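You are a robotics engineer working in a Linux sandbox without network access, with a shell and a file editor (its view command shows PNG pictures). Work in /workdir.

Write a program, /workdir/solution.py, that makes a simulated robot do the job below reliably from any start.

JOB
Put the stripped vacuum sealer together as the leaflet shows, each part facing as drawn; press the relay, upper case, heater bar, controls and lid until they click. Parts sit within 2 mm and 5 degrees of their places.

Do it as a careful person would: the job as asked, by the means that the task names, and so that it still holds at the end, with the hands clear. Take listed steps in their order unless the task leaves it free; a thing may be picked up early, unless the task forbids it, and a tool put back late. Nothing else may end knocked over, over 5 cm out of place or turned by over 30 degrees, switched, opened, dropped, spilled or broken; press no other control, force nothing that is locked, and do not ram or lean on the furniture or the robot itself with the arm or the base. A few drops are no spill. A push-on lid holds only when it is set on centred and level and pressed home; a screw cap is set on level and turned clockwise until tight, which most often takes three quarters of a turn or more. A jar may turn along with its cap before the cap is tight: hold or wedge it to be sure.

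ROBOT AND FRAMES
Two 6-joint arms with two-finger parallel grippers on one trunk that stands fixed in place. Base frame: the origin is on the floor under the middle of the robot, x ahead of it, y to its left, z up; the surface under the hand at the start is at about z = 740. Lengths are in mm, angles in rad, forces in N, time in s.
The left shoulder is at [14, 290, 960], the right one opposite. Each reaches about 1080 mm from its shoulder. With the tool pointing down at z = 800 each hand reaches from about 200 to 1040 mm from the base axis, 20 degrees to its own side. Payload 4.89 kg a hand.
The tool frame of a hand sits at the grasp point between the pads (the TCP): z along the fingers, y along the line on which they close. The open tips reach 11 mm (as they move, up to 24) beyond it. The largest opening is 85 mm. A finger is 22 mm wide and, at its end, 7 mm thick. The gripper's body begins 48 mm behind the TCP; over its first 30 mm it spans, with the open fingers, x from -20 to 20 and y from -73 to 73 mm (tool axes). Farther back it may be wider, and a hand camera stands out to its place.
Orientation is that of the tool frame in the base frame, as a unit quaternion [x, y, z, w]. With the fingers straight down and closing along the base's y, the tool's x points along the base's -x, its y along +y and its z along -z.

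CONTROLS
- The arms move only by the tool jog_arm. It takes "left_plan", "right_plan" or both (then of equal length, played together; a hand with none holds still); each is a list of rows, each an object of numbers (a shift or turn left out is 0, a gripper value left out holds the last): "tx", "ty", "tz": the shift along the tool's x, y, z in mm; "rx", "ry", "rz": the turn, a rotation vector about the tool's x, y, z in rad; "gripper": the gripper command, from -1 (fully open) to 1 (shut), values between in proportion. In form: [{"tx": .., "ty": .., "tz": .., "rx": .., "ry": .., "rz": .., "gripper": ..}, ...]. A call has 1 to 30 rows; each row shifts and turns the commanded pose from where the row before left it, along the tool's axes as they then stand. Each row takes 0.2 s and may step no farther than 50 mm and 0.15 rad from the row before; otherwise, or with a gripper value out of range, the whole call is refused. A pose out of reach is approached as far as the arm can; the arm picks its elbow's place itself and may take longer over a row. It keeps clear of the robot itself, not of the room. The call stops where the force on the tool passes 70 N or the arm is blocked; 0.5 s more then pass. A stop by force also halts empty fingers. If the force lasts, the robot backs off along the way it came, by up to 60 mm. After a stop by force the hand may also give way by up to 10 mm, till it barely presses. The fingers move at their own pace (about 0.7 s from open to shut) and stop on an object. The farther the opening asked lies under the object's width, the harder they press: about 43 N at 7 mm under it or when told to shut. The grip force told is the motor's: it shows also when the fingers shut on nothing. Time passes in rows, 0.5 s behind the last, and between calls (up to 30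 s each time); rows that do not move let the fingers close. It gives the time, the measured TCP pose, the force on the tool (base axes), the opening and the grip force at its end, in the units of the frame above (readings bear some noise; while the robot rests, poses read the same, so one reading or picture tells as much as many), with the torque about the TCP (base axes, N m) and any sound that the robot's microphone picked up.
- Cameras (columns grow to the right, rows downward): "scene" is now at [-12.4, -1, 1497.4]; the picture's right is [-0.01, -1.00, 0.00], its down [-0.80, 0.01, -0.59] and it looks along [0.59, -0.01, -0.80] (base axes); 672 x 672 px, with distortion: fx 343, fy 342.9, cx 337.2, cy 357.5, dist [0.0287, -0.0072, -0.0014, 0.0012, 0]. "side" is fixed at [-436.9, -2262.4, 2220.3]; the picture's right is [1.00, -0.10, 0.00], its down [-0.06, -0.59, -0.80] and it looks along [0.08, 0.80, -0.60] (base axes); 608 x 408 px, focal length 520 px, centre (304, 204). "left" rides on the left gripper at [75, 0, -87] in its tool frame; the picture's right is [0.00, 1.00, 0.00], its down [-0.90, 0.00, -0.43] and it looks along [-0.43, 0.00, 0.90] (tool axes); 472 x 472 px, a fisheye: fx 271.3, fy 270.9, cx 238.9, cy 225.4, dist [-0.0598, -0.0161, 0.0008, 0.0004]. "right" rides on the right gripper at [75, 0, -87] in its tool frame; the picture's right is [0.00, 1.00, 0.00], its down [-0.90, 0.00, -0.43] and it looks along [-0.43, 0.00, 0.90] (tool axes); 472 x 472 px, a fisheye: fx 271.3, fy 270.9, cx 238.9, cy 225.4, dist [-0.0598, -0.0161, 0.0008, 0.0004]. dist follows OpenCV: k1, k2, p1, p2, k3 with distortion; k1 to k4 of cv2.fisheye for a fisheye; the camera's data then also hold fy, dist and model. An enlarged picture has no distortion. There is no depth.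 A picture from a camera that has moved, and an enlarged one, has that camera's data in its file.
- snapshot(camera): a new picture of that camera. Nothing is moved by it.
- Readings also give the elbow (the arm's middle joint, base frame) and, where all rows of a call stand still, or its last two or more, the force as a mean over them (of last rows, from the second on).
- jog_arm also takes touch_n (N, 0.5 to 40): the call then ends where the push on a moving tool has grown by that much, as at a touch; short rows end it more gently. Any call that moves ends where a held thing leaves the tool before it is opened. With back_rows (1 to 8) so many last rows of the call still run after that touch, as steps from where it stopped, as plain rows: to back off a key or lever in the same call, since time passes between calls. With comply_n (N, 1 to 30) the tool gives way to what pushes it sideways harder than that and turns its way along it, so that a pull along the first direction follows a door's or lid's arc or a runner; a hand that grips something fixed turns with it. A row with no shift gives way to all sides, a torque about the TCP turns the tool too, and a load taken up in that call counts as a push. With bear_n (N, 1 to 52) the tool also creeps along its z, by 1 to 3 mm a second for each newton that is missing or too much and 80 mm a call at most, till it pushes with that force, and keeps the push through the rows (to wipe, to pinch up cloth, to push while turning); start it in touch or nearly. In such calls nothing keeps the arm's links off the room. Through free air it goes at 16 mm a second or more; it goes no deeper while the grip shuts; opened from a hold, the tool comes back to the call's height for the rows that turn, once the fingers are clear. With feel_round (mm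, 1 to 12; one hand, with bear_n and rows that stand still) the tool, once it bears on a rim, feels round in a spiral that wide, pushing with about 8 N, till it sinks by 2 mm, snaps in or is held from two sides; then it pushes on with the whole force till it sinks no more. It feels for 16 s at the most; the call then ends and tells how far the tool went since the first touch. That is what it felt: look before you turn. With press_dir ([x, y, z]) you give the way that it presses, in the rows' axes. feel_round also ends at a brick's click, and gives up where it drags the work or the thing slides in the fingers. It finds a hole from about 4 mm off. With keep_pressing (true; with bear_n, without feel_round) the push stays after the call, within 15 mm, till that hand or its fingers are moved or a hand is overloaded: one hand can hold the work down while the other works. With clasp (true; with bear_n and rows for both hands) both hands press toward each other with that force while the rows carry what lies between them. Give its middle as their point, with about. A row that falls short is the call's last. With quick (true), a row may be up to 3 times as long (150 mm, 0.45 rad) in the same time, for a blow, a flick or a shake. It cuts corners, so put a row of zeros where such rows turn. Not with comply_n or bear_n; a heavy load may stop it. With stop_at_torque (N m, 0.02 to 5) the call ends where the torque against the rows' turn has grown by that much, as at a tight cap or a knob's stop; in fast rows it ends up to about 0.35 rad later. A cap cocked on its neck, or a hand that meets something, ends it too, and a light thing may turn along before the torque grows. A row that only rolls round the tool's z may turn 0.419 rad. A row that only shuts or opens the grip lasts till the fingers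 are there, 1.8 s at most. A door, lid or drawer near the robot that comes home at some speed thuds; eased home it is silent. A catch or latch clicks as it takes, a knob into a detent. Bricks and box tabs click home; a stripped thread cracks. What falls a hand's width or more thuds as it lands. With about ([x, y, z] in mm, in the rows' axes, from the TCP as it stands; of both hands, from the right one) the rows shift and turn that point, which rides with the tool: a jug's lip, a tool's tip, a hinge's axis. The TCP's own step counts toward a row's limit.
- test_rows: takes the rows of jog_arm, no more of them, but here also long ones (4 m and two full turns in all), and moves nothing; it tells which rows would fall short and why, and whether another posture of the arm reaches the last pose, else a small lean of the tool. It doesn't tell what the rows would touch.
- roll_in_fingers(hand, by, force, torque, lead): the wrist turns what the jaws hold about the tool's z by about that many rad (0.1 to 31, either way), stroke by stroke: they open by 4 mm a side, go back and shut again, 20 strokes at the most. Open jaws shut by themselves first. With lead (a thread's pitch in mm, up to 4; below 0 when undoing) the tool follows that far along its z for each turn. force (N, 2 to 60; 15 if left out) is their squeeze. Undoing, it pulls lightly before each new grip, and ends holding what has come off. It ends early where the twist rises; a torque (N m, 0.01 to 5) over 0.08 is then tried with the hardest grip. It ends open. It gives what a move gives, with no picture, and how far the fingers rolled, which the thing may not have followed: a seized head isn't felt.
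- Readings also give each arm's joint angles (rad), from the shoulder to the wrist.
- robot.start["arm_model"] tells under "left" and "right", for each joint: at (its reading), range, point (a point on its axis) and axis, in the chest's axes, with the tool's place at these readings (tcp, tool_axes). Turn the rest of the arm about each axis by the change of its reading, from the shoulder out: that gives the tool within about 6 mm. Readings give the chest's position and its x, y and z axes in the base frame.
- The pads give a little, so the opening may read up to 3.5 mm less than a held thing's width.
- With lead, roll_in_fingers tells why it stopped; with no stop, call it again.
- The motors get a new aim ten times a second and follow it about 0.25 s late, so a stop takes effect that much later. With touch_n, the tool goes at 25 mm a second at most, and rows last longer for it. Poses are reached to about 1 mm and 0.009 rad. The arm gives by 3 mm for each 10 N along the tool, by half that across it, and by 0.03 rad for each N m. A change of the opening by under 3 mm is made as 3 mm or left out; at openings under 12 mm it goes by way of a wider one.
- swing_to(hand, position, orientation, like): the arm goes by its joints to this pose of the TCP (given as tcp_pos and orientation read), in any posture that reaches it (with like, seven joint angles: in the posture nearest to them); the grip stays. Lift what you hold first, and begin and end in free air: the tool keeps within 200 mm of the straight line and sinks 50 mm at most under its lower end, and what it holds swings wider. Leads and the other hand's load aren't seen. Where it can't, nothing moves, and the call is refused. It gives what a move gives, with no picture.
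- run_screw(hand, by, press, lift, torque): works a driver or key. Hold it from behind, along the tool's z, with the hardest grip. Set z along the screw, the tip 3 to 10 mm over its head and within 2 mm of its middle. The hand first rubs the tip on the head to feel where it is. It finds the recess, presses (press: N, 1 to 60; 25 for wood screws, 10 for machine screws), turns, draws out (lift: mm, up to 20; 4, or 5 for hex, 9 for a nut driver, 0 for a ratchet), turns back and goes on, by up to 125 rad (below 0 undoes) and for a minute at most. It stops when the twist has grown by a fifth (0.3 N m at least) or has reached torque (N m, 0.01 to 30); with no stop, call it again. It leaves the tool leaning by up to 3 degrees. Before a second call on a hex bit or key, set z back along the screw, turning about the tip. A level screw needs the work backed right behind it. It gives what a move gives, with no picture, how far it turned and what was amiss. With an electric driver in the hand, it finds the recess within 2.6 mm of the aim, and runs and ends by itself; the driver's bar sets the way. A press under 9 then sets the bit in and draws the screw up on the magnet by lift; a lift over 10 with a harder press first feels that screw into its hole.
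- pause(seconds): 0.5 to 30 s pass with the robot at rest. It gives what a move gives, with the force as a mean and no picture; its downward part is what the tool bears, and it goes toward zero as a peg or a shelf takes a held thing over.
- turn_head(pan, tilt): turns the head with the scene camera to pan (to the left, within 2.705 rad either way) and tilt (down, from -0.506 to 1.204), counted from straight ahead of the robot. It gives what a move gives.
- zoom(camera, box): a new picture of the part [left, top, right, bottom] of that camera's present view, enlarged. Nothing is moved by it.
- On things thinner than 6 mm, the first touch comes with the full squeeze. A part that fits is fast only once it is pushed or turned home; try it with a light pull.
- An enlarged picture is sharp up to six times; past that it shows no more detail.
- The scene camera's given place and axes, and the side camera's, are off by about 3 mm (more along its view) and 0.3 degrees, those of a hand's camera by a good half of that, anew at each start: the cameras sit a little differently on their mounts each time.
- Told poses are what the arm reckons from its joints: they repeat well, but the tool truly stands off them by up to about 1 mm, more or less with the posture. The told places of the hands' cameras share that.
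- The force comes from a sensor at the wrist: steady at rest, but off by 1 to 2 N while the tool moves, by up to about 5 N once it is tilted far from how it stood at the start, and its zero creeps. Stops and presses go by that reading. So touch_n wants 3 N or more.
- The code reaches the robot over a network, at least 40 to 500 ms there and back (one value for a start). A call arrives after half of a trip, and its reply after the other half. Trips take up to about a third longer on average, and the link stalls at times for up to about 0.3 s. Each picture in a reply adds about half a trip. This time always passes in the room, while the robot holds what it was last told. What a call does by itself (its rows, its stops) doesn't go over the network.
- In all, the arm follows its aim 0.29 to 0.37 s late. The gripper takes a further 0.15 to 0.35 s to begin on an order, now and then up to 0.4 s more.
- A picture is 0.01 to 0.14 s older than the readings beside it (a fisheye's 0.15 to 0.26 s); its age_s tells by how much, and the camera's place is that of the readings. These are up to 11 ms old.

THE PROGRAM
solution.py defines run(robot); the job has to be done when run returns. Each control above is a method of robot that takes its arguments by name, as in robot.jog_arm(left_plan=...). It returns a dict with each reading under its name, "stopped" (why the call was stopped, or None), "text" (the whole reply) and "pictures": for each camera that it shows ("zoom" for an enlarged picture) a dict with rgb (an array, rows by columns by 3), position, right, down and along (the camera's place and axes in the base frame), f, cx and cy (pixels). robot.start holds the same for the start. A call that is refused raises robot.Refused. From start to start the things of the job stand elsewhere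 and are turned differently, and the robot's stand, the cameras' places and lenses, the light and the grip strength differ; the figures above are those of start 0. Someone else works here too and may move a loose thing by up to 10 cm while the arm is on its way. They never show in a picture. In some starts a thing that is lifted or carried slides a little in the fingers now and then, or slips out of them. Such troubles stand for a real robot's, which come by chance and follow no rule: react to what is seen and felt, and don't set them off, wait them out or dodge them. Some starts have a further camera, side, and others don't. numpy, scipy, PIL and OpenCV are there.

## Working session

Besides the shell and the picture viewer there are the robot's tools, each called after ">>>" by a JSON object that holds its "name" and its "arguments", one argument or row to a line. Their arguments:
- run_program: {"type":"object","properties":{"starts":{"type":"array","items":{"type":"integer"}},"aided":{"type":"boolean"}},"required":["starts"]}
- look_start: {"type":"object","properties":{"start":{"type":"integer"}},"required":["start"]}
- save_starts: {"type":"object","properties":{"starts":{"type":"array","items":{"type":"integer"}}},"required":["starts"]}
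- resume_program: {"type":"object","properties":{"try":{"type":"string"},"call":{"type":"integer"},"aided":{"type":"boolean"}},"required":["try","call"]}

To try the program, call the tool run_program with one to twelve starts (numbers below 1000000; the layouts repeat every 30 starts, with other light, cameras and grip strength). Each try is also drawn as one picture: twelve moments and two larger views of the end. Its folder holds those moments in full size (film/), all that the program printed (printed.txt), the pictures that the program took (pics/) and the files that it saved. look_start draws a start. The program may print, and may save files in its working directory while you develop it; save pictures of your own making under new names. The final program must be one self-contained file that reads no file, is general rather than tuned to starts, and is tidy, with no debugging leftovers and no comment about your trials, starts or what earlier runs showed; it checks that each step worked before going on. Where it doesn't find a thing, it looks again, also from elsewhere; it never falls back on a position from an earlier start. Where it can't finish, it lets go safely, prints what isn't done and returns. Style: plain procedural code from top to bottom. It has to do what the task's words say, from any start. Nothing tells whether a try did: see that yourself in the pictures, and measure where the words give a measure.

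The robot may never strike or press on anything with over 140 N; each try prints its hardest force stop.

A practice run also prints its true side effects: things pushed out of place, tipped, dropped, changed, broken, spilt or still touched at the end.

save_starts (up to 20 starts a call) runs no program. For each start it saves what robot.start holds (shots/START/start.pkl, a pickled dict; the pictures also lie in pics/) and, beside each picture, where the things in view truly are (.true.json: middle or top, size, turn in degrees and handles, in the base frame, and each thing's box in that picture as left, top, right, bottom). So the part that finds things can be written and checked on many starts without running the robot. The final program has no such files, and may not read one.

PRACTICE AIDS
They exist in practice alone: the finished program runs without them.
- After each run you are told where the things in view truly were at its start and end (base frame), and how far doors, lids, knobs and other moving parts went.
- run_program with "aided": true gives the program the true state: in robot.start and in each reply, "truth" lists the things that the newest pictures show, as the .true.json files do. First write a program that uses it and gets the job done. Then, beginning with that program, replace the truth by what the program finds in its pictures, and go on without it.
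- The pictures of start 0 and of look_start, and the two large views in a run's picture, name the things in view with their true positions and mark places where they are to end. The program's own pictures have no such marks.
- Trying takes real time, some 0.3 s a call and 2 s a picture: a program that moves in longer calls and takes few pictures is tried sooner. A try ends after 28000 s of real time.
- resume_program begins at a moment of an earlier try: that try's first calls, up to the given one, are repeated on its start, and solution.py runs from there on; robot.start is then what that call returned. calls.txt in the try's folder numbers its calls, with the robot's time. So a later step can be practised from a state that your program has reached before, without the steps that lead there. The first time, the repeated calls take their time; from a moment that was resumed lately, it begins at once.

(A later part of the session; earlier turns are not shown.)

```bash
cd /workdir; awk '/^== /{p=($2=="heater")} p' runs/043_start26/log.txt | cut -c1-200 | head -80
```

```text
== heater (call 287, 562 s real)
  plan 0.9 left 10 24 seat
   #289 t551 l n17  -> [697.2 547.2 880.3] y30.3 t-0.3 F[-0.4, 0.9, 0.2] w70.8/0 
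   #290 t553 l n3  -> [701.5 545.  880.3] y30.3 t-0.3 F[-0.7, 0.4, -0.2] w70.8/0 
     sightings v67 ['0.58', '0.32', '0.30', '0.29', '0.26', '0.21']
     best v68 locate heater m0.90 d[-0.1 -0.1 0.0 | 0.0 -0.0 0.0]
  located heater [702.8 546.2 740.0 | -0.0 -0.0 30.0] [702.8  546.21 746.05]
  plan 0.9 left 10 24 seat
   #295 t559 l n6  -> [703.5 545.6 812.1] y30.3 t-0.3 F[-0.4, 0.4, 0.2] w23.6/0 
   #296 t562 l n13 {'touch_n': 8} -> [703.5 545.9 770.1] y30.3 t-0.3 F[-0.5, 0.4, 0.4] w23.6/0 
   #297 t564 l n1  -> [703.5 545.9 770.1] y30.3 t-0.3 F[-0.7, 0.5, 0.2] w0.0/26 
   #298 t566 l n1  -> [703.5 545.9 770.1] y30.3 t-0.3 F[-0.5, 0.4, 0.3] w24.0/0 
 HITCH the fingers missed the heater
   #299 t567 l n3  -> [702.5 547.1 890.7] y30.3 t-0.4 F[-0.3, 0.7, -0.1] w24.0/0 
  plan 36.9 left 10 24 seat
   #301 t570 l n5  -> [702.9 546.  880.5] y30.3 t-0.3 F[-0.4, 0.6, -0.1] w70.4/0 
     sightings v70 ['0.12', '0.12', '0.12', '0.12', '0.12', '0.11'] [730.6 571.0 752.1 | 180.0 0.0 -56.4] []
     best v71 locate heater m0.39 d[2.2 1.1 -0.0 | 0.0 -0.0 1.1]
     best v71 locate heater m0.31 d[-2.0 2.4 0.0 | 0.0 -0.0 -0.2]
     best v71 locate heater m0.40 d[-0.5 -0.0 0.0 | 0.0 0.0 0.6]
     best v71 locate heater m0.39 d[1.1 0.7 0.0 | -0.0 -0.0 0.1]
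     best v71 locate heater m0.39 d[-0.0 -0.0 -0.0 | -0.0 -0.0 0.6]
     best v71 locate heater m0.34 d[-2.6 2.6 0.0 | 0.0 -0.0 0.1]
  located heater [693.4 553.9 752.1 | 180.0 0.0 -75.0] [693.43 553.85 746.05]
  plan 7.3 left 10.0 24.0 turn
   #306 t589 l n20  -> [698.2 538.8 810.5] y-74.7 t53.9 F[-0.6, 1.7, 1.3] w24.0/0 
   #307 t592 l n14 {'touch_n': 8} -> [697.6 539.1 763.9] y-74.7 t53.9 F[-0.6, 2.1, 1.7] w24.0/0 
   #308 t594 l n1  -> [697.6 539.1 763.9] y-74.6 t53.9 F[-0.7, 2.0, 1.5] w0.0/25 
   #309 t596 l n1  -> [697.6 539.1 763.9] y-74.6 t53.9 F[-0.6, 1.8, 1.1] w24.0/0 
 HITCH the fingers missed the heater
   #310 t597 l n3  -> [696.4 540.  890.2] y-74.7 t53.8 F[-0.7, 1.4, 1.2] w24.0/0 
  plan 13.7 left 10.0 24.0 turn
   #312 t603 l n19  -> [692.9 553.5 862.4] y15.3 t-0.1 F[-0.3, 0.4, -0.2] w70.0/0 
     sightings v73 ['0.17', '0.16', '0.15', '0.14', '0.13', '0.13'] [711.4 542.6 745.0 | 90.0 -0.0 80.4] []
     best v74 locate heater m0.49 d[2.1 -1.3 0.0 | 0.0 -0.0 -0.8]
     best v74 locate heater m0.48 d[0.6 -0.9 0.0 | 0.0 -0.0 0.1]
     best v74 locate heater m0.47 d[1.5 -1.2 -0.0 | 0.0 -0.0 -0.4]
     best v74 locate heater m0.38 d[-1.8 1.6 0.0 | 0.0 -0.0 0.5]
     best v74 locate heater m0.47 d[2.4 1.1 -0.0 | -0.0 0.0 -1.7]
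     best v74 locate heater m0.37 d[-0.1 1.7 -0.0 | -0.0 0.0 0.4]
  located heater [713.5 541.5 745.0 | 90.0 -0.0 79.6] [719.47 540.37 745.  ]
  plan 13.2 left 12.1 26.1 turn
   #317 t624 l n8  -> [700.4 427.8 812.5] y-10.0 t-0.5 F[-0.7, 0.6, 0.1] w0.0/26 
   #318 t627 l n13 {'touch_n': 8} -> [699.8 428.1 768.2] y-9.9 t-0.5 F[-0.6, 0.7, 0.2] w0.0/26 
   #319 t630 l n12 {'touch_n': 6} -> [703.6 450.4 768.4] y-9.9 t-0.5 F[-0.7, -0.1, 0.1] w0.0/26 
   #320 t632 l n2  -> [701.9 447.4 813. ] y-9.9 t-0.5 F[-0.8, 0.0, -0.3] w0.0/27 
 HITCH the heater needed more room
   #321 t633 l n2  -> [701.5 448.5 889.9] y-9.9 t-0.5 F[-1.0, 0.2, -0.3] w0.0/26 
  plan 20.0 left 12.1 26.1 turn
   #323 t636 l n7  -> [722.9 557.2 859.1] y-9.9 t-0.5 F[-0.6, 0.5, -0.6] w70.4/0 
     sightings v76 ['0.14', '0.14', '0.14', '0.14', '0.13', '0.13'] [749.4 546.0 745.0 | 90.0 -0.0 51.8] []
 HITCH the heater lies elsewhere
   #325 t649 l n1  -> [722.5 557.  890.4] y-9.9 t-0.5 F[-0.8, 0.6, 0.0] w70.4/0 
  plan 64.5 left 12.1 26.1 fetch
   #327 t652 l n8  -> [755.  542.4 860. ] y-37.9 t-0.6 F[-0.9, 0.7, 0.2] w70.4/0 
     sightings v77 ['0.40', '0.27', '0.25', '0.23', '0.22', '0.20'] [783.6 497.1 740.0 | -0.0 -0.0 19.7] []
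 HITCH the heater lies elsewhere
   #329 t663 l n1  -> [754.1 542.4 889.9] y-37.9 t-0.6 F[-1.1, 0.7, 0.3] w70.4/0 
  plan 30.8 left 10 24 seat
   #331 t667 l n12  -> [784.6 497.5 881.5] y20.0 t-0.4 F[-1.0, 0.7, -0.2] w70.4/0 
     sightings v78 ['0.36', '0.34', '0.34', '0.32', '0.32', '0.29'] [783.6 504.1 745.0 | 90.0 0.0 19.4] []
     best v79 locate heater m0.62 d[-2.8 -0.6 -0.0 | -0.0 0.0 0.1]
     best v79 locate heater m0.95 d[0.3 -1.4 0.0 | 0.0 -0.0 1.4]
     best v79 locate heater m0.55 d[-0.9 2.9 -0.0 | -0.0 0.0 -2.5]
     best v79 locate heater m0.72 d[-2.8 -0.6 0.0 | -0.0 -0.0 2.1]
     best v79 locate heater m0.57 d[-0.1 0.1 0.0 | 0.0 -0.0 -0.1]
     best v79 locate heater m0.95 d[1.1 -3.1 0.0 | 0.0 -0.0 -2.3]
  located heater [783.2 497.1 740.0 | -0.0 -0.0 19.6] [783.25 497.14 746.05]
  plan 30.8 left 10 24 seat
   #336 t681 l n6  -> [783.8 496.7 812.2] y20.0 t-0.4 F[-0.5, 0.1, 0.3] w23.6/0 
   #337 t684 l n13 {'touch_n': 8} -> [784.  497.4 770.8] y20.0 t-0.4 F[-0.8, 0.3, -0.3] w23.6/0 
   #338 t686 l n1  -> [784.  497.4 770.9] y20.1 t-0.3 F[-0.6, 0.7, -0.1] w10.0/33 
     best v81 close_on heater m0.93 d[-0.2 -0.0 -0.0 | 0.0 -0.0 -0.1]
  held [1.1 0.0 30.9 | 180.0 -0.3 -179.9] vs plan [0.9 0.0 0.1 | 0.0 0.3 0.1]
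   #342 t691 l n15  -> [511.7 104.1 854.5] y23.3 t-0.8 F[-0.6, 0.9, -0.6] w10.0/32 
     best v83 refit_case built m0.69 d[-0.4 -0.4 0.0 | -0.0 0.0 0.2]
   #344 t696 l n15 {'touch_n': 6} -> [511.  103.8 817.6] y23.8 t-0.8 F[-0.9, 0.2, 0.0] w10.0/33 
     best v84 refit_load heater m0.93 d[0.1 -0.0 0.1 | -0.0 0.0 0.1]
     best v84 refit_load heater m0.94 d[-0.1 -0.2 -1.4 | -0.2 0.4 0.1]
     best v84 refit_load heater m0.93 d[-0.2 -0.1 -1.0 | 0.0 -0.1 0.2]
```

```bash
cd /workdir; awk '/^== /{p=($2=="knob")} p' runs/043_start27/log.txt | grep -v "best v.*ranked" | cut -c1-220 | head -120
```

```text
== knob (call 409, 838 s real)
  plan 109.4 left 24.0 38.0 fetch
   #411 t795 l n16  -> [847.3 224.8 813.6] y93.1 t0.2 F[-0.5, 0.6, 0.8] w70.7/0 
     sightings v99 ['0.13']
 HITCH the knob is not where it was seen
   #413 t796 l n2  -> [846.7 224.7 889.7] y93.0 t0.2 F[-0.2, 0.2, 0.4] w70.7/0 
   #415 t801 l n20  -> [ 469.7  329.7 1219.2] y-0.0 t-0.1 F[-0.7, 0.9, 0.4] w70.7/0 
   #417 t804 r n12  -> [ 466.1 -328.9 1218.4] y0.6 t0.0 F[-0.1, -0.3, 0.0] w70.3/0 
   #418 t805 r n3  -> [ 470.4 -329.9 1220.5] y0.6 t0.0 F[-0.5, -0.6, 0.2] w70.3/0 
     sightings v100 ['0.44', '0.42', '0.39', '0.38', '0.38', '0.36'] [321.5 -411.3 740.0 | 0.0 0.0 0.8] []
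  believe None
 survey ('high',) lower case [488. -39.]; knob None; catch [ 464. -215.]; catch [ 426. -390.]; blue key [ 412. -228.]; orange key [ 534. -389.]; green key [ 610. -295.]; display [ 590. -454.]; lid [672. 157.]
   #428 t819 r n13  -> [ 423.9 -661.6 1030.8] y0.6 t-0.1 F[-0.5, 0.2, -0.4] w70.3/0 
   #429 t820 r n3  -> [ 420.1 -659.3 1029.6] y0.6 t-0.1 F[-0.3, -0.4, 0.6] w70.3/0 
   #431 t824 l n17  -> [852.7 152.  961.4] y-89.8 t-0.0 F[-0.7, 0.7, 0.3] w70.7/0 
     sightings v101 ['0.37', '0.33', '0.31', '0.31', '0.29', '0.28'] [838.4 145.4 752.0 | 90.0 0.0 88.8] []
  believe None
   #434 t833 l n22  -> [ 419.   659.  1029.2] y0.1 t-0.2 F[-0.3, 0.5, 0.9] w70.7/0 
     sightings v102 ['0.17', '0.16', '0.16', '0.15', '0.15', '0.14'] [376.9 -73.0 801.8 | 96.4 22.6 135.0] []
  believe None
 survey ('aside',) lower case [488. -39.]; knob None; catch [ 464. -215.]; catch [ 427. -390.]; blue key [ 412. -228.]; orange key [ 534. -389.]; green key [ 610. -295.]; display [ 590. -454.]; lid [672. 157.]
   #444 t850 r n21  -> [635.9 -37.4 958.9] y90.6 t0.2 F[0.3, -0.3, -0.1] w70.3/0 
   #445 t851 r n3  -> [642.1 -38.4 960.1] y90.6 t0.2 F[-0.5, -0.5, 0.1] w70.3/0 
     sightings v103 ['0.36', '0.29', '0.16', '0.13', '0.12', '0.12'] [561.9 97.3 740.0 | 0.0 0.0 -0.4] []
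  believe [561.9 97.3 740.0 | -0.0 -0.0 -0.4]
  plan 49.7 left 24 38 fetch
   #448 t861 r n24  -> [ 426.8 -662.  1031.8] y0.7 t-0.1 F[-0.5, -0.1, 0.0] w70.3/0 
   #449 t863 r n3  -> [ 419.6 -660.1 1029.4] y0.7 t-0.1 F[0.3, -0.1, 0.1] w70.3/0 
   #451 t868 l n23  -> [637.5  97.5 813.9] y-0.5 t0.0 F[-0.7, 0.7, 0.6] w70.7/0 
     sightings v104 ['0.22', '0.19', '0.19', '0.14', '0.11', '0.10'] [579.7 54.4 770.9 | 87.6 22.1 120.8] []
 HITCH the knob lies elsewhere
   #453 t872 l n2  -> [637.8  97.9 890.2] y-0.5 t0.0 F[-0.7, 0.6, 0.6] w70.7/0 
  plan 392.3 right 14.0 28.0 fetch
   #455 t877 l n21  -> [ 418.6  660.2 1029.1] y0.1 t-0.2 F[-0.6, 0.4, 0.7] w70.7/0 
   #457 t883 r n26  -> [536.5 124.4 842.2] y122.0 t0.1 F[-0.2, -0.5, 0.4] w70.3/0 
   #458 t884 r n3  -> [546.3 124.9 842.4] y122.0 t0.1 F[-0.2, -0.3, 0.2] w70.3/0 
     sightings v105 ['0.17', '0.17', '0.15', '0.15', '0.14', '0.13'] [580.0 53.3 772.3 | 88.3 -19.1 122.3] []
   #460 t888 r n4  -> [508.4 100.2 852.6] y122.0 t0.1 F[0.1, 0.0, 0.2] w70.3/0 
  triangulated [577.0 49.5 770.5 | 92.2 27.5 122.6] [582.94  53.14 770.27]
  located knob [577.0 49.4 770.3 | 90.0 0.0 122.1] [582.94  53.14 770.27]
  plan 422.2 right 14.0 28.0 fetch
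   #463 t893 r n6  -> [583.1  53.5 841.7] y122.6 t0.2 F[-0.4, -0.5, 0.3] w28.3/0 
   #464 t896 r n13 {'touch_n': 8} -> [583.4  53.7 805.3] y122.6 t0.1 F[-0.9, -1.2, 7.4] w28.7/1 
   #465 t897 r n3 {'touch_n': 8} -> [583.5  53.8 805.4] y122.6 t0.2 F[-0.3, -0.4, 1.9] w28.3/0 TOUCH 3 (
 HITCH the right hand was stopped on its way
   #466 t898 r n2  -> [583.8  54.3 890.3] y122.6 t0.3 F[0.3, -0.7, -0.5] w28.3/0 
  plan 425.5 left 14.0 28.0 fetch
   #468 t906 r n30  -> [ 427.  -661.2 1033.9] y0.6 t0.2 F[0.0, 0.0, 0.0] w70.7/0 
   #469 t907 r n3  -> [ 420.4 -660.  1029.5] y0.6 t0.2 F[-0.5, 0.2, 0.1] w70.7/0 
   #471 t913 l n24  -> [651.3  19.1 842.1] y-27.7 t0.1 F[-0.6, 0.5, 0.5] w70.7/0 
     sightings v107 ['0.17', '0.17', '0.15', '0.15', '0.11', '0.10'] [592.1 61.9 774.7 | 91.5 -21.4 -58.6] []
   #473 t916 l n4  -> [672.1  59.2 852.5] y-27.7 t0.1 F[-1.4, 0.1, -0.2] w70.7/0 
  triangulated [591.5 60.4 776.5 | 84.4 18.5 -58.4] [585.63  56.55 777.12]
  located knob [591.5 60.3 777.1 | 90.0 0.0 -57.5] [585.63  56.55 777.12]
  plan 278.3 left 14.0 21.0 fetch
   #476 t924 l n25  -> [584.6  56.3 847.9] y122.6 t0.1 F[-0.5, 0.4, 0.9] w21.3/0 
   #477 t927 l n12 {'touch_n': 8} -> [585.8  57.4 809. ] y122.6 t0.1 F[-1.2, 0.2, 0.7] w21.3/0 
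     borne -0.4
   #479 t931 l n8 {'touch_n': 4} -> [585.7  56.4 806.2] y122.6 t-0.0 F[-1.0, -0.2, 0.9] w21.7/0 TOUCH 7 (
   #480 t933 l n1  -> [585.7  56.4 806.2] y122.6 t-0.0 F[-0.8, 0.5, 0.6] w0.0/26 
   #481 t934 l n1  -> [585.7  56.4 806.2] y122.6 t-0.0 F[-1.4, 0.3, 0.6] w20.6/0 
 HITCH the knob was not between the fingers
   #482 t935 l n2  -> [585.6  56.6 890.1] y122.6 t0.1 F[-0.6, 0.3, 0.0] w20.6/0 
   #484 t942 l n23  -> [ 468.7  329.2 1220.3] y-0.1 t0.0 F[-0.6, -0.3, -0.3] w70.3/0 
   #486 t945 r n12  -> [ 466.4 -328.2 1217.9] y0.6 t0.2 F[-0.1, -0.3, 0.0] w70.7/0 
   #487 t946 r n3  -> [ 470.9 -330.3 1220. ] y0.6 t0.2 F[0.0, -0.1, -0.3] w70.7/0 
     sightings v109 ['0.45', '0.41', '0.40', '0.37', '0.35', '0.34'] [321.5 -411.3 740.0 | 0.0 0.0 1.0] []
  believe [321.5 -411.3 740.0 | -0.0 -0.0 1.0]
 survey ('high',) lower case [488. -39.]; knob [ 321. -411.]; catch [ 464. -215.]; catch [ 427. -389.]; blue key [ 412. -228.]; orange key [ 534. -389.]; green key [ 610. -295.]; display [ 590. -454.]; lid [672. 157.]
  plan 45.0 right 24.0 38.0 fetch
   #497 t960 l n13  -> [ 420.4  660.5 1030.3] y-0.1 t0.0 F[-1.0, 0.2, 0.3] w70.3/0 
   #499 t964 r n14  -> [ 388.5 -451.3  814.3] y-28.4 t0.0 F[0.2, -0.3, 0.2] w70.7/0 
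     sightings v110 ['0.29', '0.22', '0.22', '0.19', '0.18', '0.17'] [317.7 -410.7 740.0 | -0.0 -0.0 1.5] []
     best v111 locate knob m0.62 d[-0.2 -0.1 -0.0 | -0.0 -0.0 0.7]
     best v111 locate knob m0.27 d[0.7 0.2 0.0 | -0.0 -0.0 1.9]
     best v111 locate knob m0.31 d[1.1 -0.2 -0.0 | 0.0 -0.0 -9.8]
     best v111 locate knob m0.31 d[-0.3 0.0 -0.0 | -0.0 -0.0 3.3]
     best v111 locate knob m0.33 d[-1.3 1.7 -0.0 | 0.0 0.0 -9.3]
     best v111 locate knob m0.29 d[0.6 -0.5 -0.0 | -0.0 0.0 -3.1]
  located knob [317.5 -410.8 740.0 | -0.0 -0.0 2.2] [ 317.55 -410.79  747.  ]
   #502 t966 r n3  -> [ 385.6 -448.5  814.6] y-28.4 t0.0 F[0.2, -0.5, -0.1] w70.7/0 
     sightings v112 ['0.46', '0.25', '0.24', '0.24', '0.21', '0.19'] [317.4 -410.9 740.0 | -0.0 -0.0 -2.2] []
     best v113 locate knob m0.73 d[0.2 -0.1 -0.0 | -0.0 -0.0 11.7]
  located knob [317.7 -411.0 740.0 | -0.0 -0.0 9.5] [ 317.66 -410.96  747.  ]
  plan 45.1 right 24.0 38.0 fetch
   #506 t975 r n10  -> [ 342.8 -407.3  812.3] y9.9 t0.3 F[0.4, -0.7, 0.0] w0.0/28 
   #507 t978 r n13 {'touch_n': 8} -> [ 343.9 -407.3  769. ] y9.9 t0.3 F[0.0, -0.1, 0.1] w0.0/27 
   #508 t981 r n12 {'touch_n': 6} -> [ 332.2 -409.7  769. ] y9.9 t0.3 F[-0.1, -0.1, -0.2] w0.0/27 
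   #509 t982 r n2  -> [ 334.9 -409.2  814.6] y9.8 t0.2 F[0.3, -0.6, -0.3] w0.0/28 
 HITCH the knob needed more room
   #510 t983 r n2  -> [ 335.3 -408.7  889.4] y10.3 t0.1 F[0.0, -0.4, 0.2] w0.0/27 
  plan 51.2 right 24.0 38.0 fetch
   #512 t988 r n13  -> [ 360.8 -472.5  814.2] y-49.8 t-0.2 F[-0.3, -0.3, 0.2] w70.0/0 
     sightings v114 ['0.21', '0.14', '0.13', '0.13', '0.12', '0.12'] [310.0 -412.5 740.0 | -0.0 -0.0 -1.6] []
     best v115 locate knob m0.80 d[-0.3 0.2 -0.0 | -0.0 -0.0 6.9]
     best v115 locate knob m0.30 d[-0.6 0.4 -0.0 | 0.0 0.0 4.2]
     best v115 locate knob m0.33 d[1.4 0.4 0.0 | -0.0 0.0 -7.4]
     best v115 locate knob m0.31 d[-0.3 -0.3 0.0 | -0.0 0.0 3.7]
     best v115 locate knob m0.32 d[2.5 0.2 0.0 | 0.0 -0.0 -7.3]
     best v115 locate knob m0.33 d[-0.4 0.5 0.0 | -0.0 -0.0 4.4]
  located knob [309.7 -412.3 740.0 | -0.0 -0.0 5.3] [ 309.66 -412.3   747.  ]
  plan 51.2 right 24.0 38.0 fetch
   #516 t993 r n8  -> [ 315.  -420.3  813.1] y-53.9 t22.7 F[0.0, 1.8, 0.9] w38.1/0 
   #517 t996 r n14 {'touch_n': 8} -> [ 314.3 -420.6  766.5] y-53.9 t22.7 F[0.1, 2.4, 1.6] w38.1/0 
   #518 t998 r n1  -> [ 314.3 -420.6  766.5] y-53.9 t22.7 F[0.0, 2.3, 1.4] w23.4/32 
     best v116 close_on knob m0.78 d[-0.1 0.0 0.0 | 0.0 0.0 -0.3]
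  held [-1.5 -0.1 28.1 | -160.2 -11.2 -61.6] vs plan [-0.1 -0.1 0.7 | -0.1 0.2 0.3]
   #521 t1010 r n15  -> [ 676.  -119.3  810.9] y6.6 t22.8 F[0.3, 0.5, 0.4] w23.4/32 
   #522 t1012 r n3  -> [ 679.2 -124.5  814.9] y6.6 t22.8 F[0.2, 0.6, 0.4] w23.4/32 
   #523 t1014 r n7 {'touch_n': 8} -> [ 679.7 -124.5  796.5] y6.6 t22.8 F[0.0, 0.5, 0.6] w23.4/32 
   #525 t1022 r n43 {'touch_n': 4} -> [ 680.5 -124.3  766.4] y6.6 t22.8 F[-0.6, 0.2, 1.3] w23.4/32 TOUCH 4 (
   #526 t1023 r n1  -> [ 680.5 -124.3  766.4] y6.6 t22.8 F[0.1, 0.3, 0.6] w37.4/0 
   #527 t1024 r n2  -> [ 680.6 -123.8  811.4] y6.6 t22.7 F[0.2, -0.1, 0.7] w37.4/0 
  put down
  plan 13.2 left 24 38 seat
   #529 t1029 r n19  -> [ 426.1 -661.8 1033.4] y0.7 t0.1 F[0.0, -0.4, -0.1] w70.7/0 
   #530 t1031 r n3  -> [ 421.  -660.2 1029.8] y0.8 t0.1 F[-0.3, -0.4, 0.2] w70.7/0 
   #532 t1037 l n26  -> [ 743.7 -117.4  811. ] y5.5 t-0.1 F[-1.0, -0.1, 0.1] w70.3/0 
   #533 t1038 l n3  -> [ 744.6 -117.4  814.2] y5.5 t-0.1 F[-1.0, 0.8, -0.3] w70.3/0 
     sightings v117 ['0.66', '0.40', '0.35', '0.34', '0.33', '0.31'] [670.7 -125.2 740.0 | -0.0 0.0 -0.1] []
```

```bash
cd /workdir; cat src/e_table.py
```

```text
# ---------------------------------------------------------------- what lies on the table
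# A thing is a dict with its kind and its pose, which is None while it is lost.

NEAR, FAR, CELL = np.array([200, -700]), np.array([1220, 800]), 4
PARKS = {'high': (470, 330, 1220), 'aside': (420, 660, 1030)}
QUARTER = np.pi / 2
FAINTEST = 0.08
USUAL_TURN = {'relay': (QUARTER, 0, 0), 'catch': (0, QUARTER, 0)}


def sides(model):
    """The ways in which a part may come to rest after a fall; the broad ones land as they were carried."""
    if is_broad(model):
        return [resting(model)]
    turns = {(0, 0): True, (1, 0): True, (-1, 0): model['symmetry'] == 1,
             (2, 0): model['kind'] not in SAME_FROM_ABOVE + ('valve', 'pump'),
             (0, 1): model['size'][0] < 50 and model['symmetry'] < 4}
    return [resting(model, (x * QUARTER, y * QUARTER, 0)) for (x, y), distinct in turns.items() if distinct]


def model_of(job, thing):
    return job['built'] if thing is job['case'] else MODELS[thing['kind']]


def middle_of(job, thing):
    return carry(thing['pose'], model_of(job, thing)['middle'])


def placed_things(job, but=None):
    return [thing for thing in [job['case'], *job['loose']] if thing is not but and thing['pose'] is not None]


def known_shapes(job, but):
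    return [(model_of(job, thing), thing['pose']) for thing in placed_things(job, but)]


def gaps(model, frame, points):
    """How far points lie outside a model's bounding box."""
    return (np.abs(carry(inverse(frame), points) - model['middle']) - model['size'] / 2).max(-1)


def true_gaps(model, frame, points):
    """The same, but for near points how far they lie outside the model itself."""
    result = gaps(model, frame, points)
    near = carry(inverse(frame), points[result < 7])
    beyond = near @ model['planes'][:, :3].T - model['planes'][:, 3]
    result[result < 7] = np.maximum.reduceat(beyond, model['starts'], 1).min(1)
    return result


def clutter_under(job, points):
    return look_up(job['clutter'], (points[..., :2] + job['slant'] - NEAR) / CELL)


def crowding(job, points, but=None):
    """How much points run into or come near other things; 0 where they are well clear."""
    clutter = clutter_under(job, points)
    cost = 0.25 * np.clip(TABLE + clutter + 5 - points[:, 2], 0, 40)[clutter > 0].sum()
    cost += 20 * np.maximum(TABLE + 0.5 - points[:, 2], 0).sum()
    for thing in placed_things(job, but):
        gap = true_gaps(model_of(job, thing), thing['pose'], points)
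        cost += 0.025 * (np.clip(7 - gap, 0, 7) ** 2).sum() + 30 * np.clip(2.5 - gap.min(), 0, 4)
    return cost


def strain(job, hand, frame):
    """How near a tool pose brings the arm to its limits, to the robot itself or to the table; 0 where it is at ease."""
    arm, points = wrist(hand, frame), wrist_points(hand, frame)
    low = (TABLE + 30 + clutter_under(job, points) - points[:, 2]).max()
    near_trunk = 250 - np.linalg.norm(arm['joints'][:, :2], axis=1).min()
    near_other_arm = 210 - np.linalg.norm(frame[:2, 3] - (168, -334 * SIDE[hand]))
    return (5 * max(arm['stretch'] - 795, 174 - arm['stretch'], near_trunk, near_other_arm, 0) + 4 * max(low, 0)
            + 2000 * max(abs(arm['roll']) - 2.8, 0))


def overlaps(job, thing, frame):
    """Whether a part at a pose would reach over or touch another thing."""
    model = MODELS[thing['kind']]
    points = carry(frame, box_points(model['middle'], model['size'], 10)) * (1, 1, 0) + (TABLE + 4) * UP
    return any(gaps(model_of(job, other), other['pose'], points).min() < 0 for other in placed_things(job, thing))


def perched(job, thing):
    """Whether a part may lie on another thing, so that its height and lean are unsure."""
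    return thing['strayed'] and overlaps(job, thing, thing['pose'])


def stray_sightings(job, view, sheet, thing, places, step, others=()):
    """Search for a part that may lie on any of its sides, also leaning on other things or on top of them."""
    model, eye = MODELS[thing['kind']], view['frame'][:3, 3]
    places = likely_places(sheet, model, places)
    rays, reach = unit(places - eye), np.linalg.norm(places - eye, axis=1)
    near = np.zeros(len(places), bool)
    for other, frame in known_shapes(job, thing):
        for first in range(0, len(places) * is_long(other), 1000):
            some = slice(first, first + 1000)
            hits = strike(other, carry(inverse(frame), eye)[None], rays[some] @ frame[:3, :3])
            reach[some] = np.minimum(reach[some], hits.min(1))
            near[some] |= gaps(other, frame, eye + reach[some, None] * rays[some]) < model['size'].max() / 3
    lean = 0.17 if is_long(model) else 0.35
    leans = [(0, 0, 0), (0, -lean, 0), (0, lean, 0)] + [(-0.2, 0, 0), (0.2, 0, 0)] * is_broad(model)
    leaning = [resting(model, spin_of(spin(by) @ rest[:3, :3])) for rest in sides(model) for by in leans]
    aloft = sightings(view, sheet, model, leaning, (eye + reach[:, None] * rays)[near], step, others, 20, 1)
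    found = sightings(view, sheet, model, sides(model), places, step, others, 16) + [
        (rating, frame) for rating, frame in aloft if overlaps(job, thing, levelled(model, frame))]
    return sorted(found, key=lambda entry: -entry[0])


def skyline(job, points):
    """The height of whatever stands under or just beside each point."""
    heights = TABLE + clutter_under(job, points)
    for thing in placed_things(job):
        corners = box_corners(model_of(job, thing), thing['pose'])
        level = np.column_stack([points[:, :2], np.full(len(points), corners[:, 2].mean())])
        over = gaps(model_of(job, thing), thing['pose'], level) < 15
        heights[over] = np.maximum(heights[over], corners[:, 2].max())
    return heights


def holding(job, hand):
    return job['load'] is not None and job['load']['hand'] == hand


def bulk(job, hand, opening):
    """Points round the hand and what it holds, in the tool frame."""
    if not holding(job, hand):
        return hand_points(opening)
    model = job['load']['model']
    return np.vstack([hand_points(job['load']['span'] + 14),
                      carry(job['load']['held'], box_points(model['middle'], model['size'], 12))])


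def travel(job, hand, frames, **options):
    """A move through what should be free air."""
    for path in (frames, frames[-1:]):
        stopped = move(job, hand, path, **options)
        if stopped:
            break
        if np.linalg.norm(here(job, hand)[:3, 3] - frames[-1][:3, 3]) < 3:
            return
    job['shunned'].append((hand, frames[-1]))
    raise Hitch(f'the {hand} hand ' + ('was stopped on its way' if stopped else 'did not reach its aim'))


def safe_height(job, hand, frame):
    """How high the TCP has to be at a pose for the hand, its load and the wrist to pass over everything."""
    swept = np.vstack([carry(frame, bulk(job, hand, 70)), wrist_points(hand, frame)])
    return frame[2, 3] + (skyline(job, swept) - swept[:, 2]).max() + (12 if holding(job, hand) else 25)


def flight(job, hand, end, then=()):
    """Poses that lead over everything to above an end pose: straight, or else by a place where the arm turns easily."""
    start, roomy = aimed(job, hand), np.array([540, 220 * SIDE[hand], end[2, 3]])
    drawn_in = pose(30 * unit((roomy - start[:3, 3]) * (1, 1, 0))) @ start
    for stops in ([start, end], [drawn_in, pose(roomy, start[:3, :3]), pose(roomy, end[:3, :3]), end]):
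        level = max(safe_height(job, hand, frame) for a, b in zip(stops, stops[1:])
                    for frame in [a, *between(hand, a, b, 25, 0.25)])
        path = [raised(frame, max(level - frame[2, 3], 0)) for frame in stops]
        if in_reach(job, hand, [*path, *then]):
            return path
    job['shunned'].append((hand, end))
    raise Hitch(f'the {hand} hand cannot get there')


def park(job, hand, place):
    if job['parked'].get(hand) != place:
        x, y, z = PARKS[place]
        end = tool_pose((x, SIDE[hand] * y, z), 0)
        *path, over = flight(job, hand, tool_pose((*end[:2, 3], TABLE + 200), 0))
        part_way = pose((*(0.6 * path[-1][:2, 3] + 0.4 * end[:2, 3]), max(path[-1][2, 3], over[2, 3])), path[-1][:3, :3])
        travel(job, hand, [*path, part_way, end], opening=None if holding(job, hand) else 70, settle=True)
        job['parked'][hand] = place


def take_turn(job, hand):
    """Get the other hand out of this one's way."""
    for other in SIDE:
        if other != hand:
            park(job, other, 'aside')
    job['parked'][hand] = None


def hover(job, hand, tool, opening=70, slow=0):
    """Go over everything to a pose. The last part, where something may be in the way, is felt."""
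    take_turn(job, hand)
    points = carry(tool, bulk(job, hand, opening))
    slow = max((TABLE + np.maximum(clutter_under(job, points), 40) + 8 - points[:, 2]).max(), slow)
    above = pose(slow * unit(UP - tool[2, 1] * tool[:3, 1])) @ tool
    travel(job, hand, [*flight(job, hand, above, [tool]), above], opening=opening, settle=True)
    if slow > 0:
        travel(job, hand, [tool], pace=4, settle=True, touch_n=8)


def head_view(job):
    """The whole table as the head's camera sees it."""
    lens = job['lens']['scene']
    pixels = lens_pixels(lens, camera_frame(lens), [(x, y, TABLE) for x in (NEAR[0], FAR[0]) for y in (NEAR[1], FAR[1])])
    low, high = np.maximum(pixels.min(0), 0), np.minimum(pixels.max(0), lens['rgb'].shape[1::-1])
    side = max((high - low) / (4, 2)) + 4
    columns, rows = (np.linspace(low[k] + side / 2, high[k] - side / 2, n) for k, n in enumerate((4, 2)))
    picture = mosaic([enlarge(job, 'scene', np.array([x, y]), side) for y in rows for x in columns])
    return make_view(picture, pose((*-job['slant'], 0)) @ camera_frame(picture))


def foreign(job):
    """The pixels of the head's last view that show neither bare table nor a known part."""
    strange = job['overview']['covered'].copy()
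    for thing in placed_things(job):
        corners = box_corners(model_of(job, thing), thing['pose'], 5)
        cv2.fillConvexPoly(strange, cv2.convexHull(project(job['overview'], corners).astype(np.int32)), 0)
    strange = cv2.morphologyEx(strange, cv2.MORPH_OPEN, np.ones((3, 3), np.uint8))
    return cv2.dilate(cv2.morphologyEx(strange, cv2.MORPH_CLOSE, np.ones((5, 5), np.uint8)), None)


def map_backdrop(job, model):
    """Note what in the head's view is not a lost part: foreign things that were there at first, or are too big for it."""
    side = int(1.5 * np.sort(model['size'])[1] / pixel_size(job['overview'], np.r_[(NEAR + FAR) / 2, TABLE])) + 9
    job['backdrop'] = job['foreign'] | cv2.morphologyEx(foreign(job), cv2.MORPH_OPEN, np.ones((side, side), np.uint8))


def map_clutter(job):
    """Bound the height of the foreign things. Only leaflets, which lean back, are tall."""
    strange = foreign(job)
    job.setdefault('foreign', strange)
    cells = grid(NEAR, FAR, CELL, TABLE).reshape(-1, (FAR[0] - NEAR[0]) // CELL + 1, 3) - (*job['slant'], 0)
    layers = np.cumprod([look_up(strange, project(job['overview'], cells + (0, 0, z))) for z in range(0, 270, 10)], 0)
    count = np.cumsum(layers[0], 1)
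    depth = CELL * (count - np.maximum.accumulate(np.where(layers[0], 0, count), 1))
    heights = np.minimum(10 * layers.sum(0), np.maximum(1.7 * depth, 140)).astype(np.float32)
    job['clutter'] = cv2.dilate(heights, cv2.getStructuringElement(cv2.MORPH_ELLIPSE, (5, 5)))


def assign(job, finds):
    """Give each thing the best of its finds (rating, thing, pose) that no other thing has taken."""
    for rating, thing, frame in sorted(finds, key=lambda find: -find[0]):
        model = model_of(job, thing)
        middle = carry(frame, model['middle'])
        taken = any(min(gaps(model_of(job, other), other['pose'], middle), gaps(model, frame, middle_of(job, other))) < 3
                    for other in placed_things(job))
        if thing['pose'] is None and rating > 0.2 and not taken:
            thing.update(pose=frame, first=thing['first'] or [np.r_[middle[:2], TABLE]])


def trust(job, thing, frame):
    """How much a find of a lost part counts: less on the backdrop, where it was sought in vain, and far from its last place."""
    model = MODELS[thing['kind']]
    middle = carry(frame, model['middle'])
    doubts = sum(gaps(model, frame, spot) < 5 for spot in job['refuted'])
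    doubts += 1.5 * look_up(job['backdrop'], project(job['overview'], middle))
    return 0.5 ** doubts / (1 + (0 if thing['last'] is None else np.linalg.norm(middle - thing['last']) / 500))


def believe(job, thing, found):
    """Take the best find of a lost part; the longer the search has gone on, the fainter it may be."""
    rating, frame = max(((rating * trust(job, thing, frame), frame) for rating, frame in found),
                        key=lambda entry: entry[0], default=(0, None))
    good = rating > max(0.3 * 0.8 ** job['searches'], FAINTEST)
    thing['pose'] = levelled(MODELS[thing['kind']], frame) if good else None


def survey(job, place='high', stray=None):
    """With the arms parked, see whether the known things still lie where they did, and search for the others."""
    for hand in SIDE:
        park(job, hand, place)
    view = head_view(job)
    sheet = chart(view, job['cast'].setdefault('scene', colour_cast(view['rgb'])), 2)
    job['overview'] = dict({key: sheet[key] for key in ('frame', 'f', 'centre')},
                           covered=(sheet['maps'][CHANNELS['lit wood'], 1:-1, 1:-1] < 0.25).astype(np.uint8))
    places = grid(NEAR, FAR - 30, 4, TABLE)
    finds, known = [], job['case']['pose']
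    for thing in [job['case'], *job['loose']]:
        if thing is stray or (job['load'] and thing is job['load']['thing']):
            continue
        model, found = model_of(job, thing), []
        step = 4 if model['size'][:2].min() < 100 else 8
        if thing['pose'] is not None:
            middle = middle_of(job, thing)
            rest = pose((-middle[0], -middle[1], -TABLE)) @ thing['pose']
            found = sightings(view, sheet, model, [rest], grid(middle - 12, middle + 12, step, TABLE), step, most=4)
        if not found or found[0][0] < 0.3:
            rest = resting(model, USUAL_TURN.get(thing['kind'], (0, 0, 0)))
            likely = likely_places(sheet, model, places[(places[:, :2] % step < 4).all(1)])
            found += sightings(view, sheet, model, [rest], likely, step, most=10)
        finds += [(rating, thing, frame) for rating, frame in found]
        thing['pose'] = None
    assign(job, finds)
    seen = job['case']['pose']
    if known is not None and (stray if seen is None else alike(job['built'], known, seen, 8)):
        job['case']['pose'] = known
    else:
        job['case_sighted'] = False
    if stray:
        map_backdrop(job, MODELS[stray['kind']])
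        foreground = unexplained(sheet, known_shapes(job, stray))
        foreground['maps'] *= np.pad(1 - 0.5 * job['backdrop'], 1)
        believe(job, stray, stray_sightings(job, view, foreground, stray, places, 4))
    map_clutter(job)
```

```bash
cd /workdir; head -24 runs/043_start27/log.txt | cut -c1-600; echo; awk '/^== /{p=($2=="catch")} p' runs/043_start29/log.txt | grep -v "best v.*\(ranked\|locate\|refit\)" | cut -c1-220 | head -90; grep -n "HITCH\|^== " runs/043_start29/log.txt
```

```text
   #3 t5 l n12  -> [ 469.4  329.8 1219.2] y-0.0 t-0.0 F[0.1, -0.4, -0.3] w70.3/0 
     best v0 calibrate hand m0.89 d[0.2 0.3 0.6 | 0.1 0.2 -0.0]
 calibrate left True [74.6 -0.7 -87.8 | -25.6 -0.1 90.0] [-0.02 -0.  ]
   #8 t9 r n10  -> [ 470.2 -330.5 1220.1] y-0.2 t0.0 F[-0.1, 0.1, 0.0] w70.3/0 
     best v2 calibrate hand m0.94 d[2.4 0.8 -0.1 | 0.2 0.3 0.1]
 calibrate right True [77.2 0.1 -87.4 | -25.7 -0.3 90.1] [-0.02  0.02]
 survey () lower case [481. -39.]; valve [ 535. -331.]; pump [ 759. -255.]; transformer [ 671. -273.]; pipe [ 633. -367.]; filter [ 586. -253.]; relay [ 509. -255.]; board [ 823. -351.]; upper case [737. -62.]; tray [532. 341.]; heater [748. 414.]; gasket [572. 247.]; knob [ 313. -411.]; catch [ 456. -214.]; catch [ 418. -389.]; blue key [ 404. -228.]; orange key [ 526. -388.]; green key [ 601. -294.]; display [ 582. -453.]; lid [664. 158.]
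== valve (call 20, 276 s real)
   #22 t44 l n13  -> [ 419.9  659.2 1030.7] y-0.0 t-0.0 F[0.3, -0.1, -0.4] w70.3/0 
   #24 t47 r n14  -> [480.3 -38.8 924. ] y-58.2 t-0.1 F[0.7, 0.2, 0.3] w70.3/0 
     sightings v5 ['0.42', '0.42', '0.32', '0.29', '0.24', '0.21']
     best v6 locate built m0.59 d[-2.5 -1.5 -0.0 | 0.0 0.0 0.5]
     best v6 locate built m0.59 d[-0.2 -1.1 -0.0 | 0.0 0.0 -1.3]
     best v6 locate built m0.52 d[1.3 1.3 -0.0 | -0.0 0.0 2.3]
  located lower case [489.5 -39.3 740.0 | -0.0 0.0 -148.5] [489.49 -39.33 754.  ]
  plan 0.8 right 18 32 seat
   #29 t56 r n17  -> [ 608.5 -290.6  837.2] y32.2 t0.3 F[-0.3, 0.7, 0.1] w70.3/0 
     sightings v8 ['0.81', '0.80', '0.54', '0.53', '0.52', '0.25']
     best v9 locate valve m0.92 d[0.0 -0.2 0.0 | -0.0 0.0 0.2]
     best v9 locate valve m0.92 d[0.0 -0.2 0.0 | -0.0 0.0 0.1]
     best v9 locate valve m0.68 d[0.0 -0.2 0.0 | -0.0 0.0 -9.3]
  located valve [538.7 -332.4 740.0 | -0.0 -0.0 -147.5] [ 538.74 -332.44  757.5 ]
  plan 0.8 right 18 32 seat
   #33 t59 r n6  -> [ 538.7 -332.4  818.8] y32.6 t0.0 F[-0.1, 0.9, 0.0] w32.5/0 

== catch (call 388, 753 s real)
  plan 40.4 right 18.0 32.0 fetch
   #390 t857 r n12  -> [ 722.4 -182.8  813.3] y-13.6 t-0.2 F[0.0, -0.7, 0.3] w70.4/0 
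     sightings v97 ['0.59', '0.44', '0.28', '0.27', '0.25']
  located catch [640.9 -174.3 746.0 | -76.8 90.0 0.0] [ 642.97 -165.53  746.  ]
   #393 t860 r n3  -> [ 716.6 -183.   812.8] y-13.6 t-0.2 F[0.3, 0.6, 0.0] w70.4/0 
     sightings v99 ['0.49', '0.47', '0.29', '0.27', '0.22']
  located catch [644.6 -157.0 746.0 | -162.6 90.0 94.2] [ 642.59 -165.76  746.  ]
     cuts 1.40
  plan 40.4 right 18.0 32.0 fetch
   #397 t866 r n6  -> [ 643.2 -165.4  811.4] y-13.1 t-0.3 F[0.1, -0.4, -0.2] w32.5/0 
   #398 t869 r n13 {'touch_n': 8} -> [ 643.  -165.4  770.4] y-13.1 t-0.3 F[0.3, -1.0, 0.3] w32.5/0 
   #399 t871 r n1  -> [ 643.  -165.5  770.4] y-13.1 t-0.3 F[0.4, -0.9, 0.3] w18.0/32 
     best v101 close_on catch m0.74 d[0.1 -0.1 -0.0 | -0.0 -0.0 0.1]
  held [0.4 9.0 24.4 | -89.9 89.7 -180.0] vs plan [0.2 -0.0 -0.8 | -0.0 0.3 -0.1]
   #402 t876 r n12  -> [ 319.7 -249.3  816.5] y16.8 t-0.6 F[0.1, 0.2, 0.0] w18.0/31 
   #403 t879 r n11 {'touch_n': 8} -> [ 320.3 -249.7  784.4] y16.8 t-0.6 F[0.3, -0.1, 0.0] w18.0/32 
   #404 t883 r n27 {'touch_n': 4} -> [ 320.1 -249.6  770.7] y16.8 t-0.6 F[-0.2, -0.3, 0.7] w18.0/31 TOUCH 16 
   #405 t885 r n1  -> [ 320.1 -249.5  770.6] y16.8 t-0.6 F[-0.5, -0.1, 0.1] w31.9/0 
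   #406 t886 r n2  -> [ 319.5 -249.5  815.7] y16.8 t-0.7 F[-0.6, -0.1, 0.0] w31.9/0 
  put down
  plan 0.5 right 24.0 38.0 turn
   #408 t892 r n17  -> [ 343.3 -321.9  811.8] y-72.9 t0.1 F[-0.2, -0.2, 0.4] w70.1/0 
     sightings v102 ['0.59', '0.42', '0.40', '0.30', '0.25', '0.24']
  located catch [317.6 -240.9 746.0 | 106.9 -90.0 0.0] [ 320.17 -249.49  746.  ]
     cuts 1.30
  plan 0.5 right 24.0 38.0 turn
   #412 t898 r n12  -> [ 325.6 -267.4  810.1] y-73.0 t54.3 F[0.3, -0.2, 1.1] w38.1/0 
   #413 t902 r n14 {'touch_n': 8} -> [ 325.7 -266.4  763.7] y-73.0 t54.3 F[0.2, -0.4, 1.5] w38.1/0 
   #414 t904 r n1  -> [ 325.7 -266.5  763.9] y-73.0 t54.3 F[0.5, -0.5, 2.0] w23.9/34 
     best v104 close_on catch m0.64 d[0.1 -0.1 -0.0 | 0.0 0.0 -0.1]
  held [1.1 0.0 32.1 | -179.9 -35.7 -180.0] vs plan [-0.1 -0.0 -0.3 | -0.1 0.2 0.0]
   #417 t911 r n22  -> [ 527.1 -129.8  815.5] y17.0 t-36.1 F[-0.3, 0.5, 0.8] w23.9/34 
   #418 t915 r n11 {'touch_n': 8} -> [ 528.7 -130.3  780. ] y17.1 t-36.0 F[0.3, -0.4, 1.3] w23.9/33 
   #419 t919 r n26 {'touch_n': 4} -> [ 528.8 -130.3  766.7] y17.1 t-36.0 F[-0.3, 1.3, 1.8] w23.9/34 TOUCH 18 
   #420 t921 r n1  -> [ 528.7 -130.4  766.7] y17.1 t-36.0 F[-0.6, 1.1, 1.0] w38.1/0 
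   #421 t922 r n2  -> [ 528.2 -130.3  811. ] y17.1 t-36.0 F[-0.4, 0.4, 1.3] w38.1/0 
  put down
  plan 5.2 right 24 38 seat
   #423 t926 r n9  -> [ 617.7 -103.   818.8] y17.0 t-0.2 F[0.2, -0.5, 0.4] w70.1/0 
     sightings v105 ['0.53', '0.25', '0.21']
  located catch [545.7 -125.2 740.0 | -0.0 0.0 17.4] [ 545.66 -125.16  749.  ]
  plan 5.2 right 24 38 seat
   #427 t931 r n6  -> [ 545.4 -125.2  813.7] y17.0 t-0.2 F[0.1, -0.6, 0.1] w38.1/0 
   #428 t934 r n12 {'touch_n': 8} -> [ 545.4 -125.2  773.2] y17.0 t-0.2 F[-0.7, -0.7, 1.1] w38.1/0 
   #429 t936 r n1  -> [ 545.4 -125.2  773.3] y17.5 t-0.4 F[-0.4, -0.8, 0.6] w23.9/34 
     best v107 close_on catch m0.60 d[0.3 0.3 -0.0 | -0.0 -0.0 0.1]
  held [-0.4 0.2 33.3 | 180.0 0.4 -0.1] vs plan [-0.6 0.2 -0.6 | -0.0 0.4 -0.1]
   #432 t940 r n10  -> [558.9 123.5 861.9] y-3.1 t-0.5 F[-0.4, -1.1, 0.1] w23.9/34 
   #434 t946 r n16 {'touch_n': 6} -> [559.3 123.1 819.7] y-3.0 t-0.5 F[0.3, -0.4, 0.4] w23.9/34 
   #436 t948 r n1  -> [559.4 123.1 819.7] y-3.0 t-0.5 F[0.2, -0.4, 0.6] w23.9/34 
      to go 12.4 off [-0.08  0.25]
   #437 t952 r n24 {'touch_n': 10} -> [559.9 123.5 808.5] y-3.0 t-0.5 F[-0.1, 0.0, 1.5] w23.9/34 TOUCH 18 
      to go 1.2 off [-0.56 -0.24]
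   #438 t957 r n25 {'touch_n': 34} -> [560.  123.6 805.9] y-3.0 t-0.6 F[-0.4, -0.2, 2.5] w23.9/34 heard: snap | TOUCH 20 
      to go -1.4 off [-0.72 -0.28]
   #439 t960 r n1  -> [559.9 123.5 805.6] y-3.0 t-0.6 F[-0.3, 0.2, 0.2] w31.9/0 
   #440 t961 r n1  -> [559.8 123.5 830.1] y-3.0 t-0.7 F[-0.2, -0.8, -0.2] w31.9/0 
== catch (call 440, 809 s real)
  plan 5.1 left 24.0 38.0 turn
   #442 t967 r n24  -> [ 418.3 -659.3 1030. ] y-0.3 t-0.5 F[-0.2, -0.5, 0.2] w70.1/0 
   #444 t974 l n26  -> [699.7 -22.1 808.7] y133.7 t-0.2 F[0.0, -0.5, 0.8] w70.1/0 
   #445 t976 l n3  -> [705.5 -20.9 811.5] y133.7 t-0.2 F[0.3, 0.0, 0.3] w70.1/0 
     sightings v110 ['0.48', '0.45', '0.34', '0.34', '0.20', '0.18']
  located catch [757.1 -69.3 746.0 | -163.6 90.0 62.2] [750.82 -75.74 746.  ]
   #448 t979 l n3  -> [698.5 -22.1 811.7] y133.7 t-0.2 F[0.3, 0.2, -0.1] w70.1/0 
     sightings v112 ['0.43', '0.40', '0.26', '0.23', '0.22', '0.20']
  located catch [757.4 -69.6 746.0 | -163.4 90.0 61.9] [751.03 -75.98 746.  ]
     cuts 1.40
  plan 5.1 left 24.0 38.0 turn
   #452 t986 l n19  -> [740.1 -87.  812.7] y45.0 t-35.6 F[1.1, -0.2, 0.8] w38.1/0 
   #453 t990 l n14 {'touch_n': 8} -> [740.2 -86.7 767.1] y45.0 t-35.6 F[1.1, 0.0, 0.7] w38.1/0 
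   #454 t992 l n1  -> [740.3 -86.7 767.3] y45.0 t-35.6 F[1.1, 0.0, 0.5] w13.9/0 
   #455 t993 l n1  -> [740.2 -86.7 767.3] y45.0 t-35.6 F[0.9, 0.1, 0.7] w38.1/0 
 HITCH the fingers missed the catch
   #456 t995 l n3  -> [740.4 -86.9 889.7] y45.0 t-35.5 F[1.0, -0.1, -0.7] w38.1/0 
  plan 11.5 left 24.0 38.0 turn
   #458 t1003 l n29  -> [ 698.4 -129.7  812.6] y-135.1 t0.1 F[0.3, 0.5, 0.3] w70.1/0 
     sightings v114 ['0.09', '0.08', '0.08', '0.08', '0.07', '0.07'] [792.4 -63.2 740.0 | 0.0 0.0 0.8] []
 HITCH the catch lies elsewhere
   #460 t1006 l n2  -> [ 698.5 -129.7  889.8] y-135.1 t0.1 F[0.6, 0.0, -0.1] w70.1/0 
  plan 1108.0 right 24.0 38.0 fetch
   #463 t1015 l n31  -> [ 426.2  661.2 1032. ] y-0.3 t0.2 F[0.5, -0.3, 0.1] w70.1/0 
   #464 t1016 l n3  -> [ 420.   660.1 1029.1] y-0.3 t0.2 F[0.8, 0.1, 0.2] w70.1/0 
   #466 t1022 r n21  -> [ 795.9 -139.7  819. ] y-89.2 t-0.1 F[-0.2, -0.7, 0.3] w70.1/0 
     sightings v115 ['0.05', '0.05', '0.05', '0.05', '0.04', '0.04'] [791.3 -63.5 740.0 | 0.0 -0.0 -0.8] []
 HITCH the catch is not where it was seen
   #468 t1025 r n2  -> [ 795.3 -139.6  889.9] y-89.2 t-0.1 F[-0.3, -0.5, -0.6] w70.1/0 
   #470 t1029 l n13  -> [ 467.8  328.5 1219.3] y-0.3 t0.2 F[0.1, 0.6, -0.1] w70.1/0 
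   #472 t1034 r n19  -> [ 467.8 -328.9 1218.1] y-0.2 t-0.5 F[-0.1, 0.4, 0.2] w70.1/0 
8:== valve (call 20, 287 s real)
47:== pump (call 51, 326 s real)
79:== transformer (call 75, 348 s real)
92: HITCH the left hand was stopped on its way
141:== pipe (call 128, 429 s real)
172:== filter (call 152, 452 s real)
206:== relay (call 177, 476 s real)
262:== board (call 216, 517 s real)
295:== upper case (call 243, 551 s real)
303:  HITCH? all in place True
333:== tray (call 275, 612 s real)
369:== heater (call 306, 646 s real)
403:== gasket (call 333, 681 s real)
439:== knob (call 364, 722 s real)
471:== catch (call 388, 753 s real)
543:== catch (call 440, 809 s real)
565: HITCH the fingers missed the catch
570: HITCH the catch lies elsewhere
577: HITCH the catch is not where it was seen
646:== blue key (call 524, 905 s real)
677:== orange key (call 546, 925 s real)
718:== green key (call 575, 956 s real)
748:== display (call 596, 976 s real)
762: HITCH the right hand was stopped on its way
854:== lid (call 690, 1098 s real)
861:  HITCH? all in place True
```

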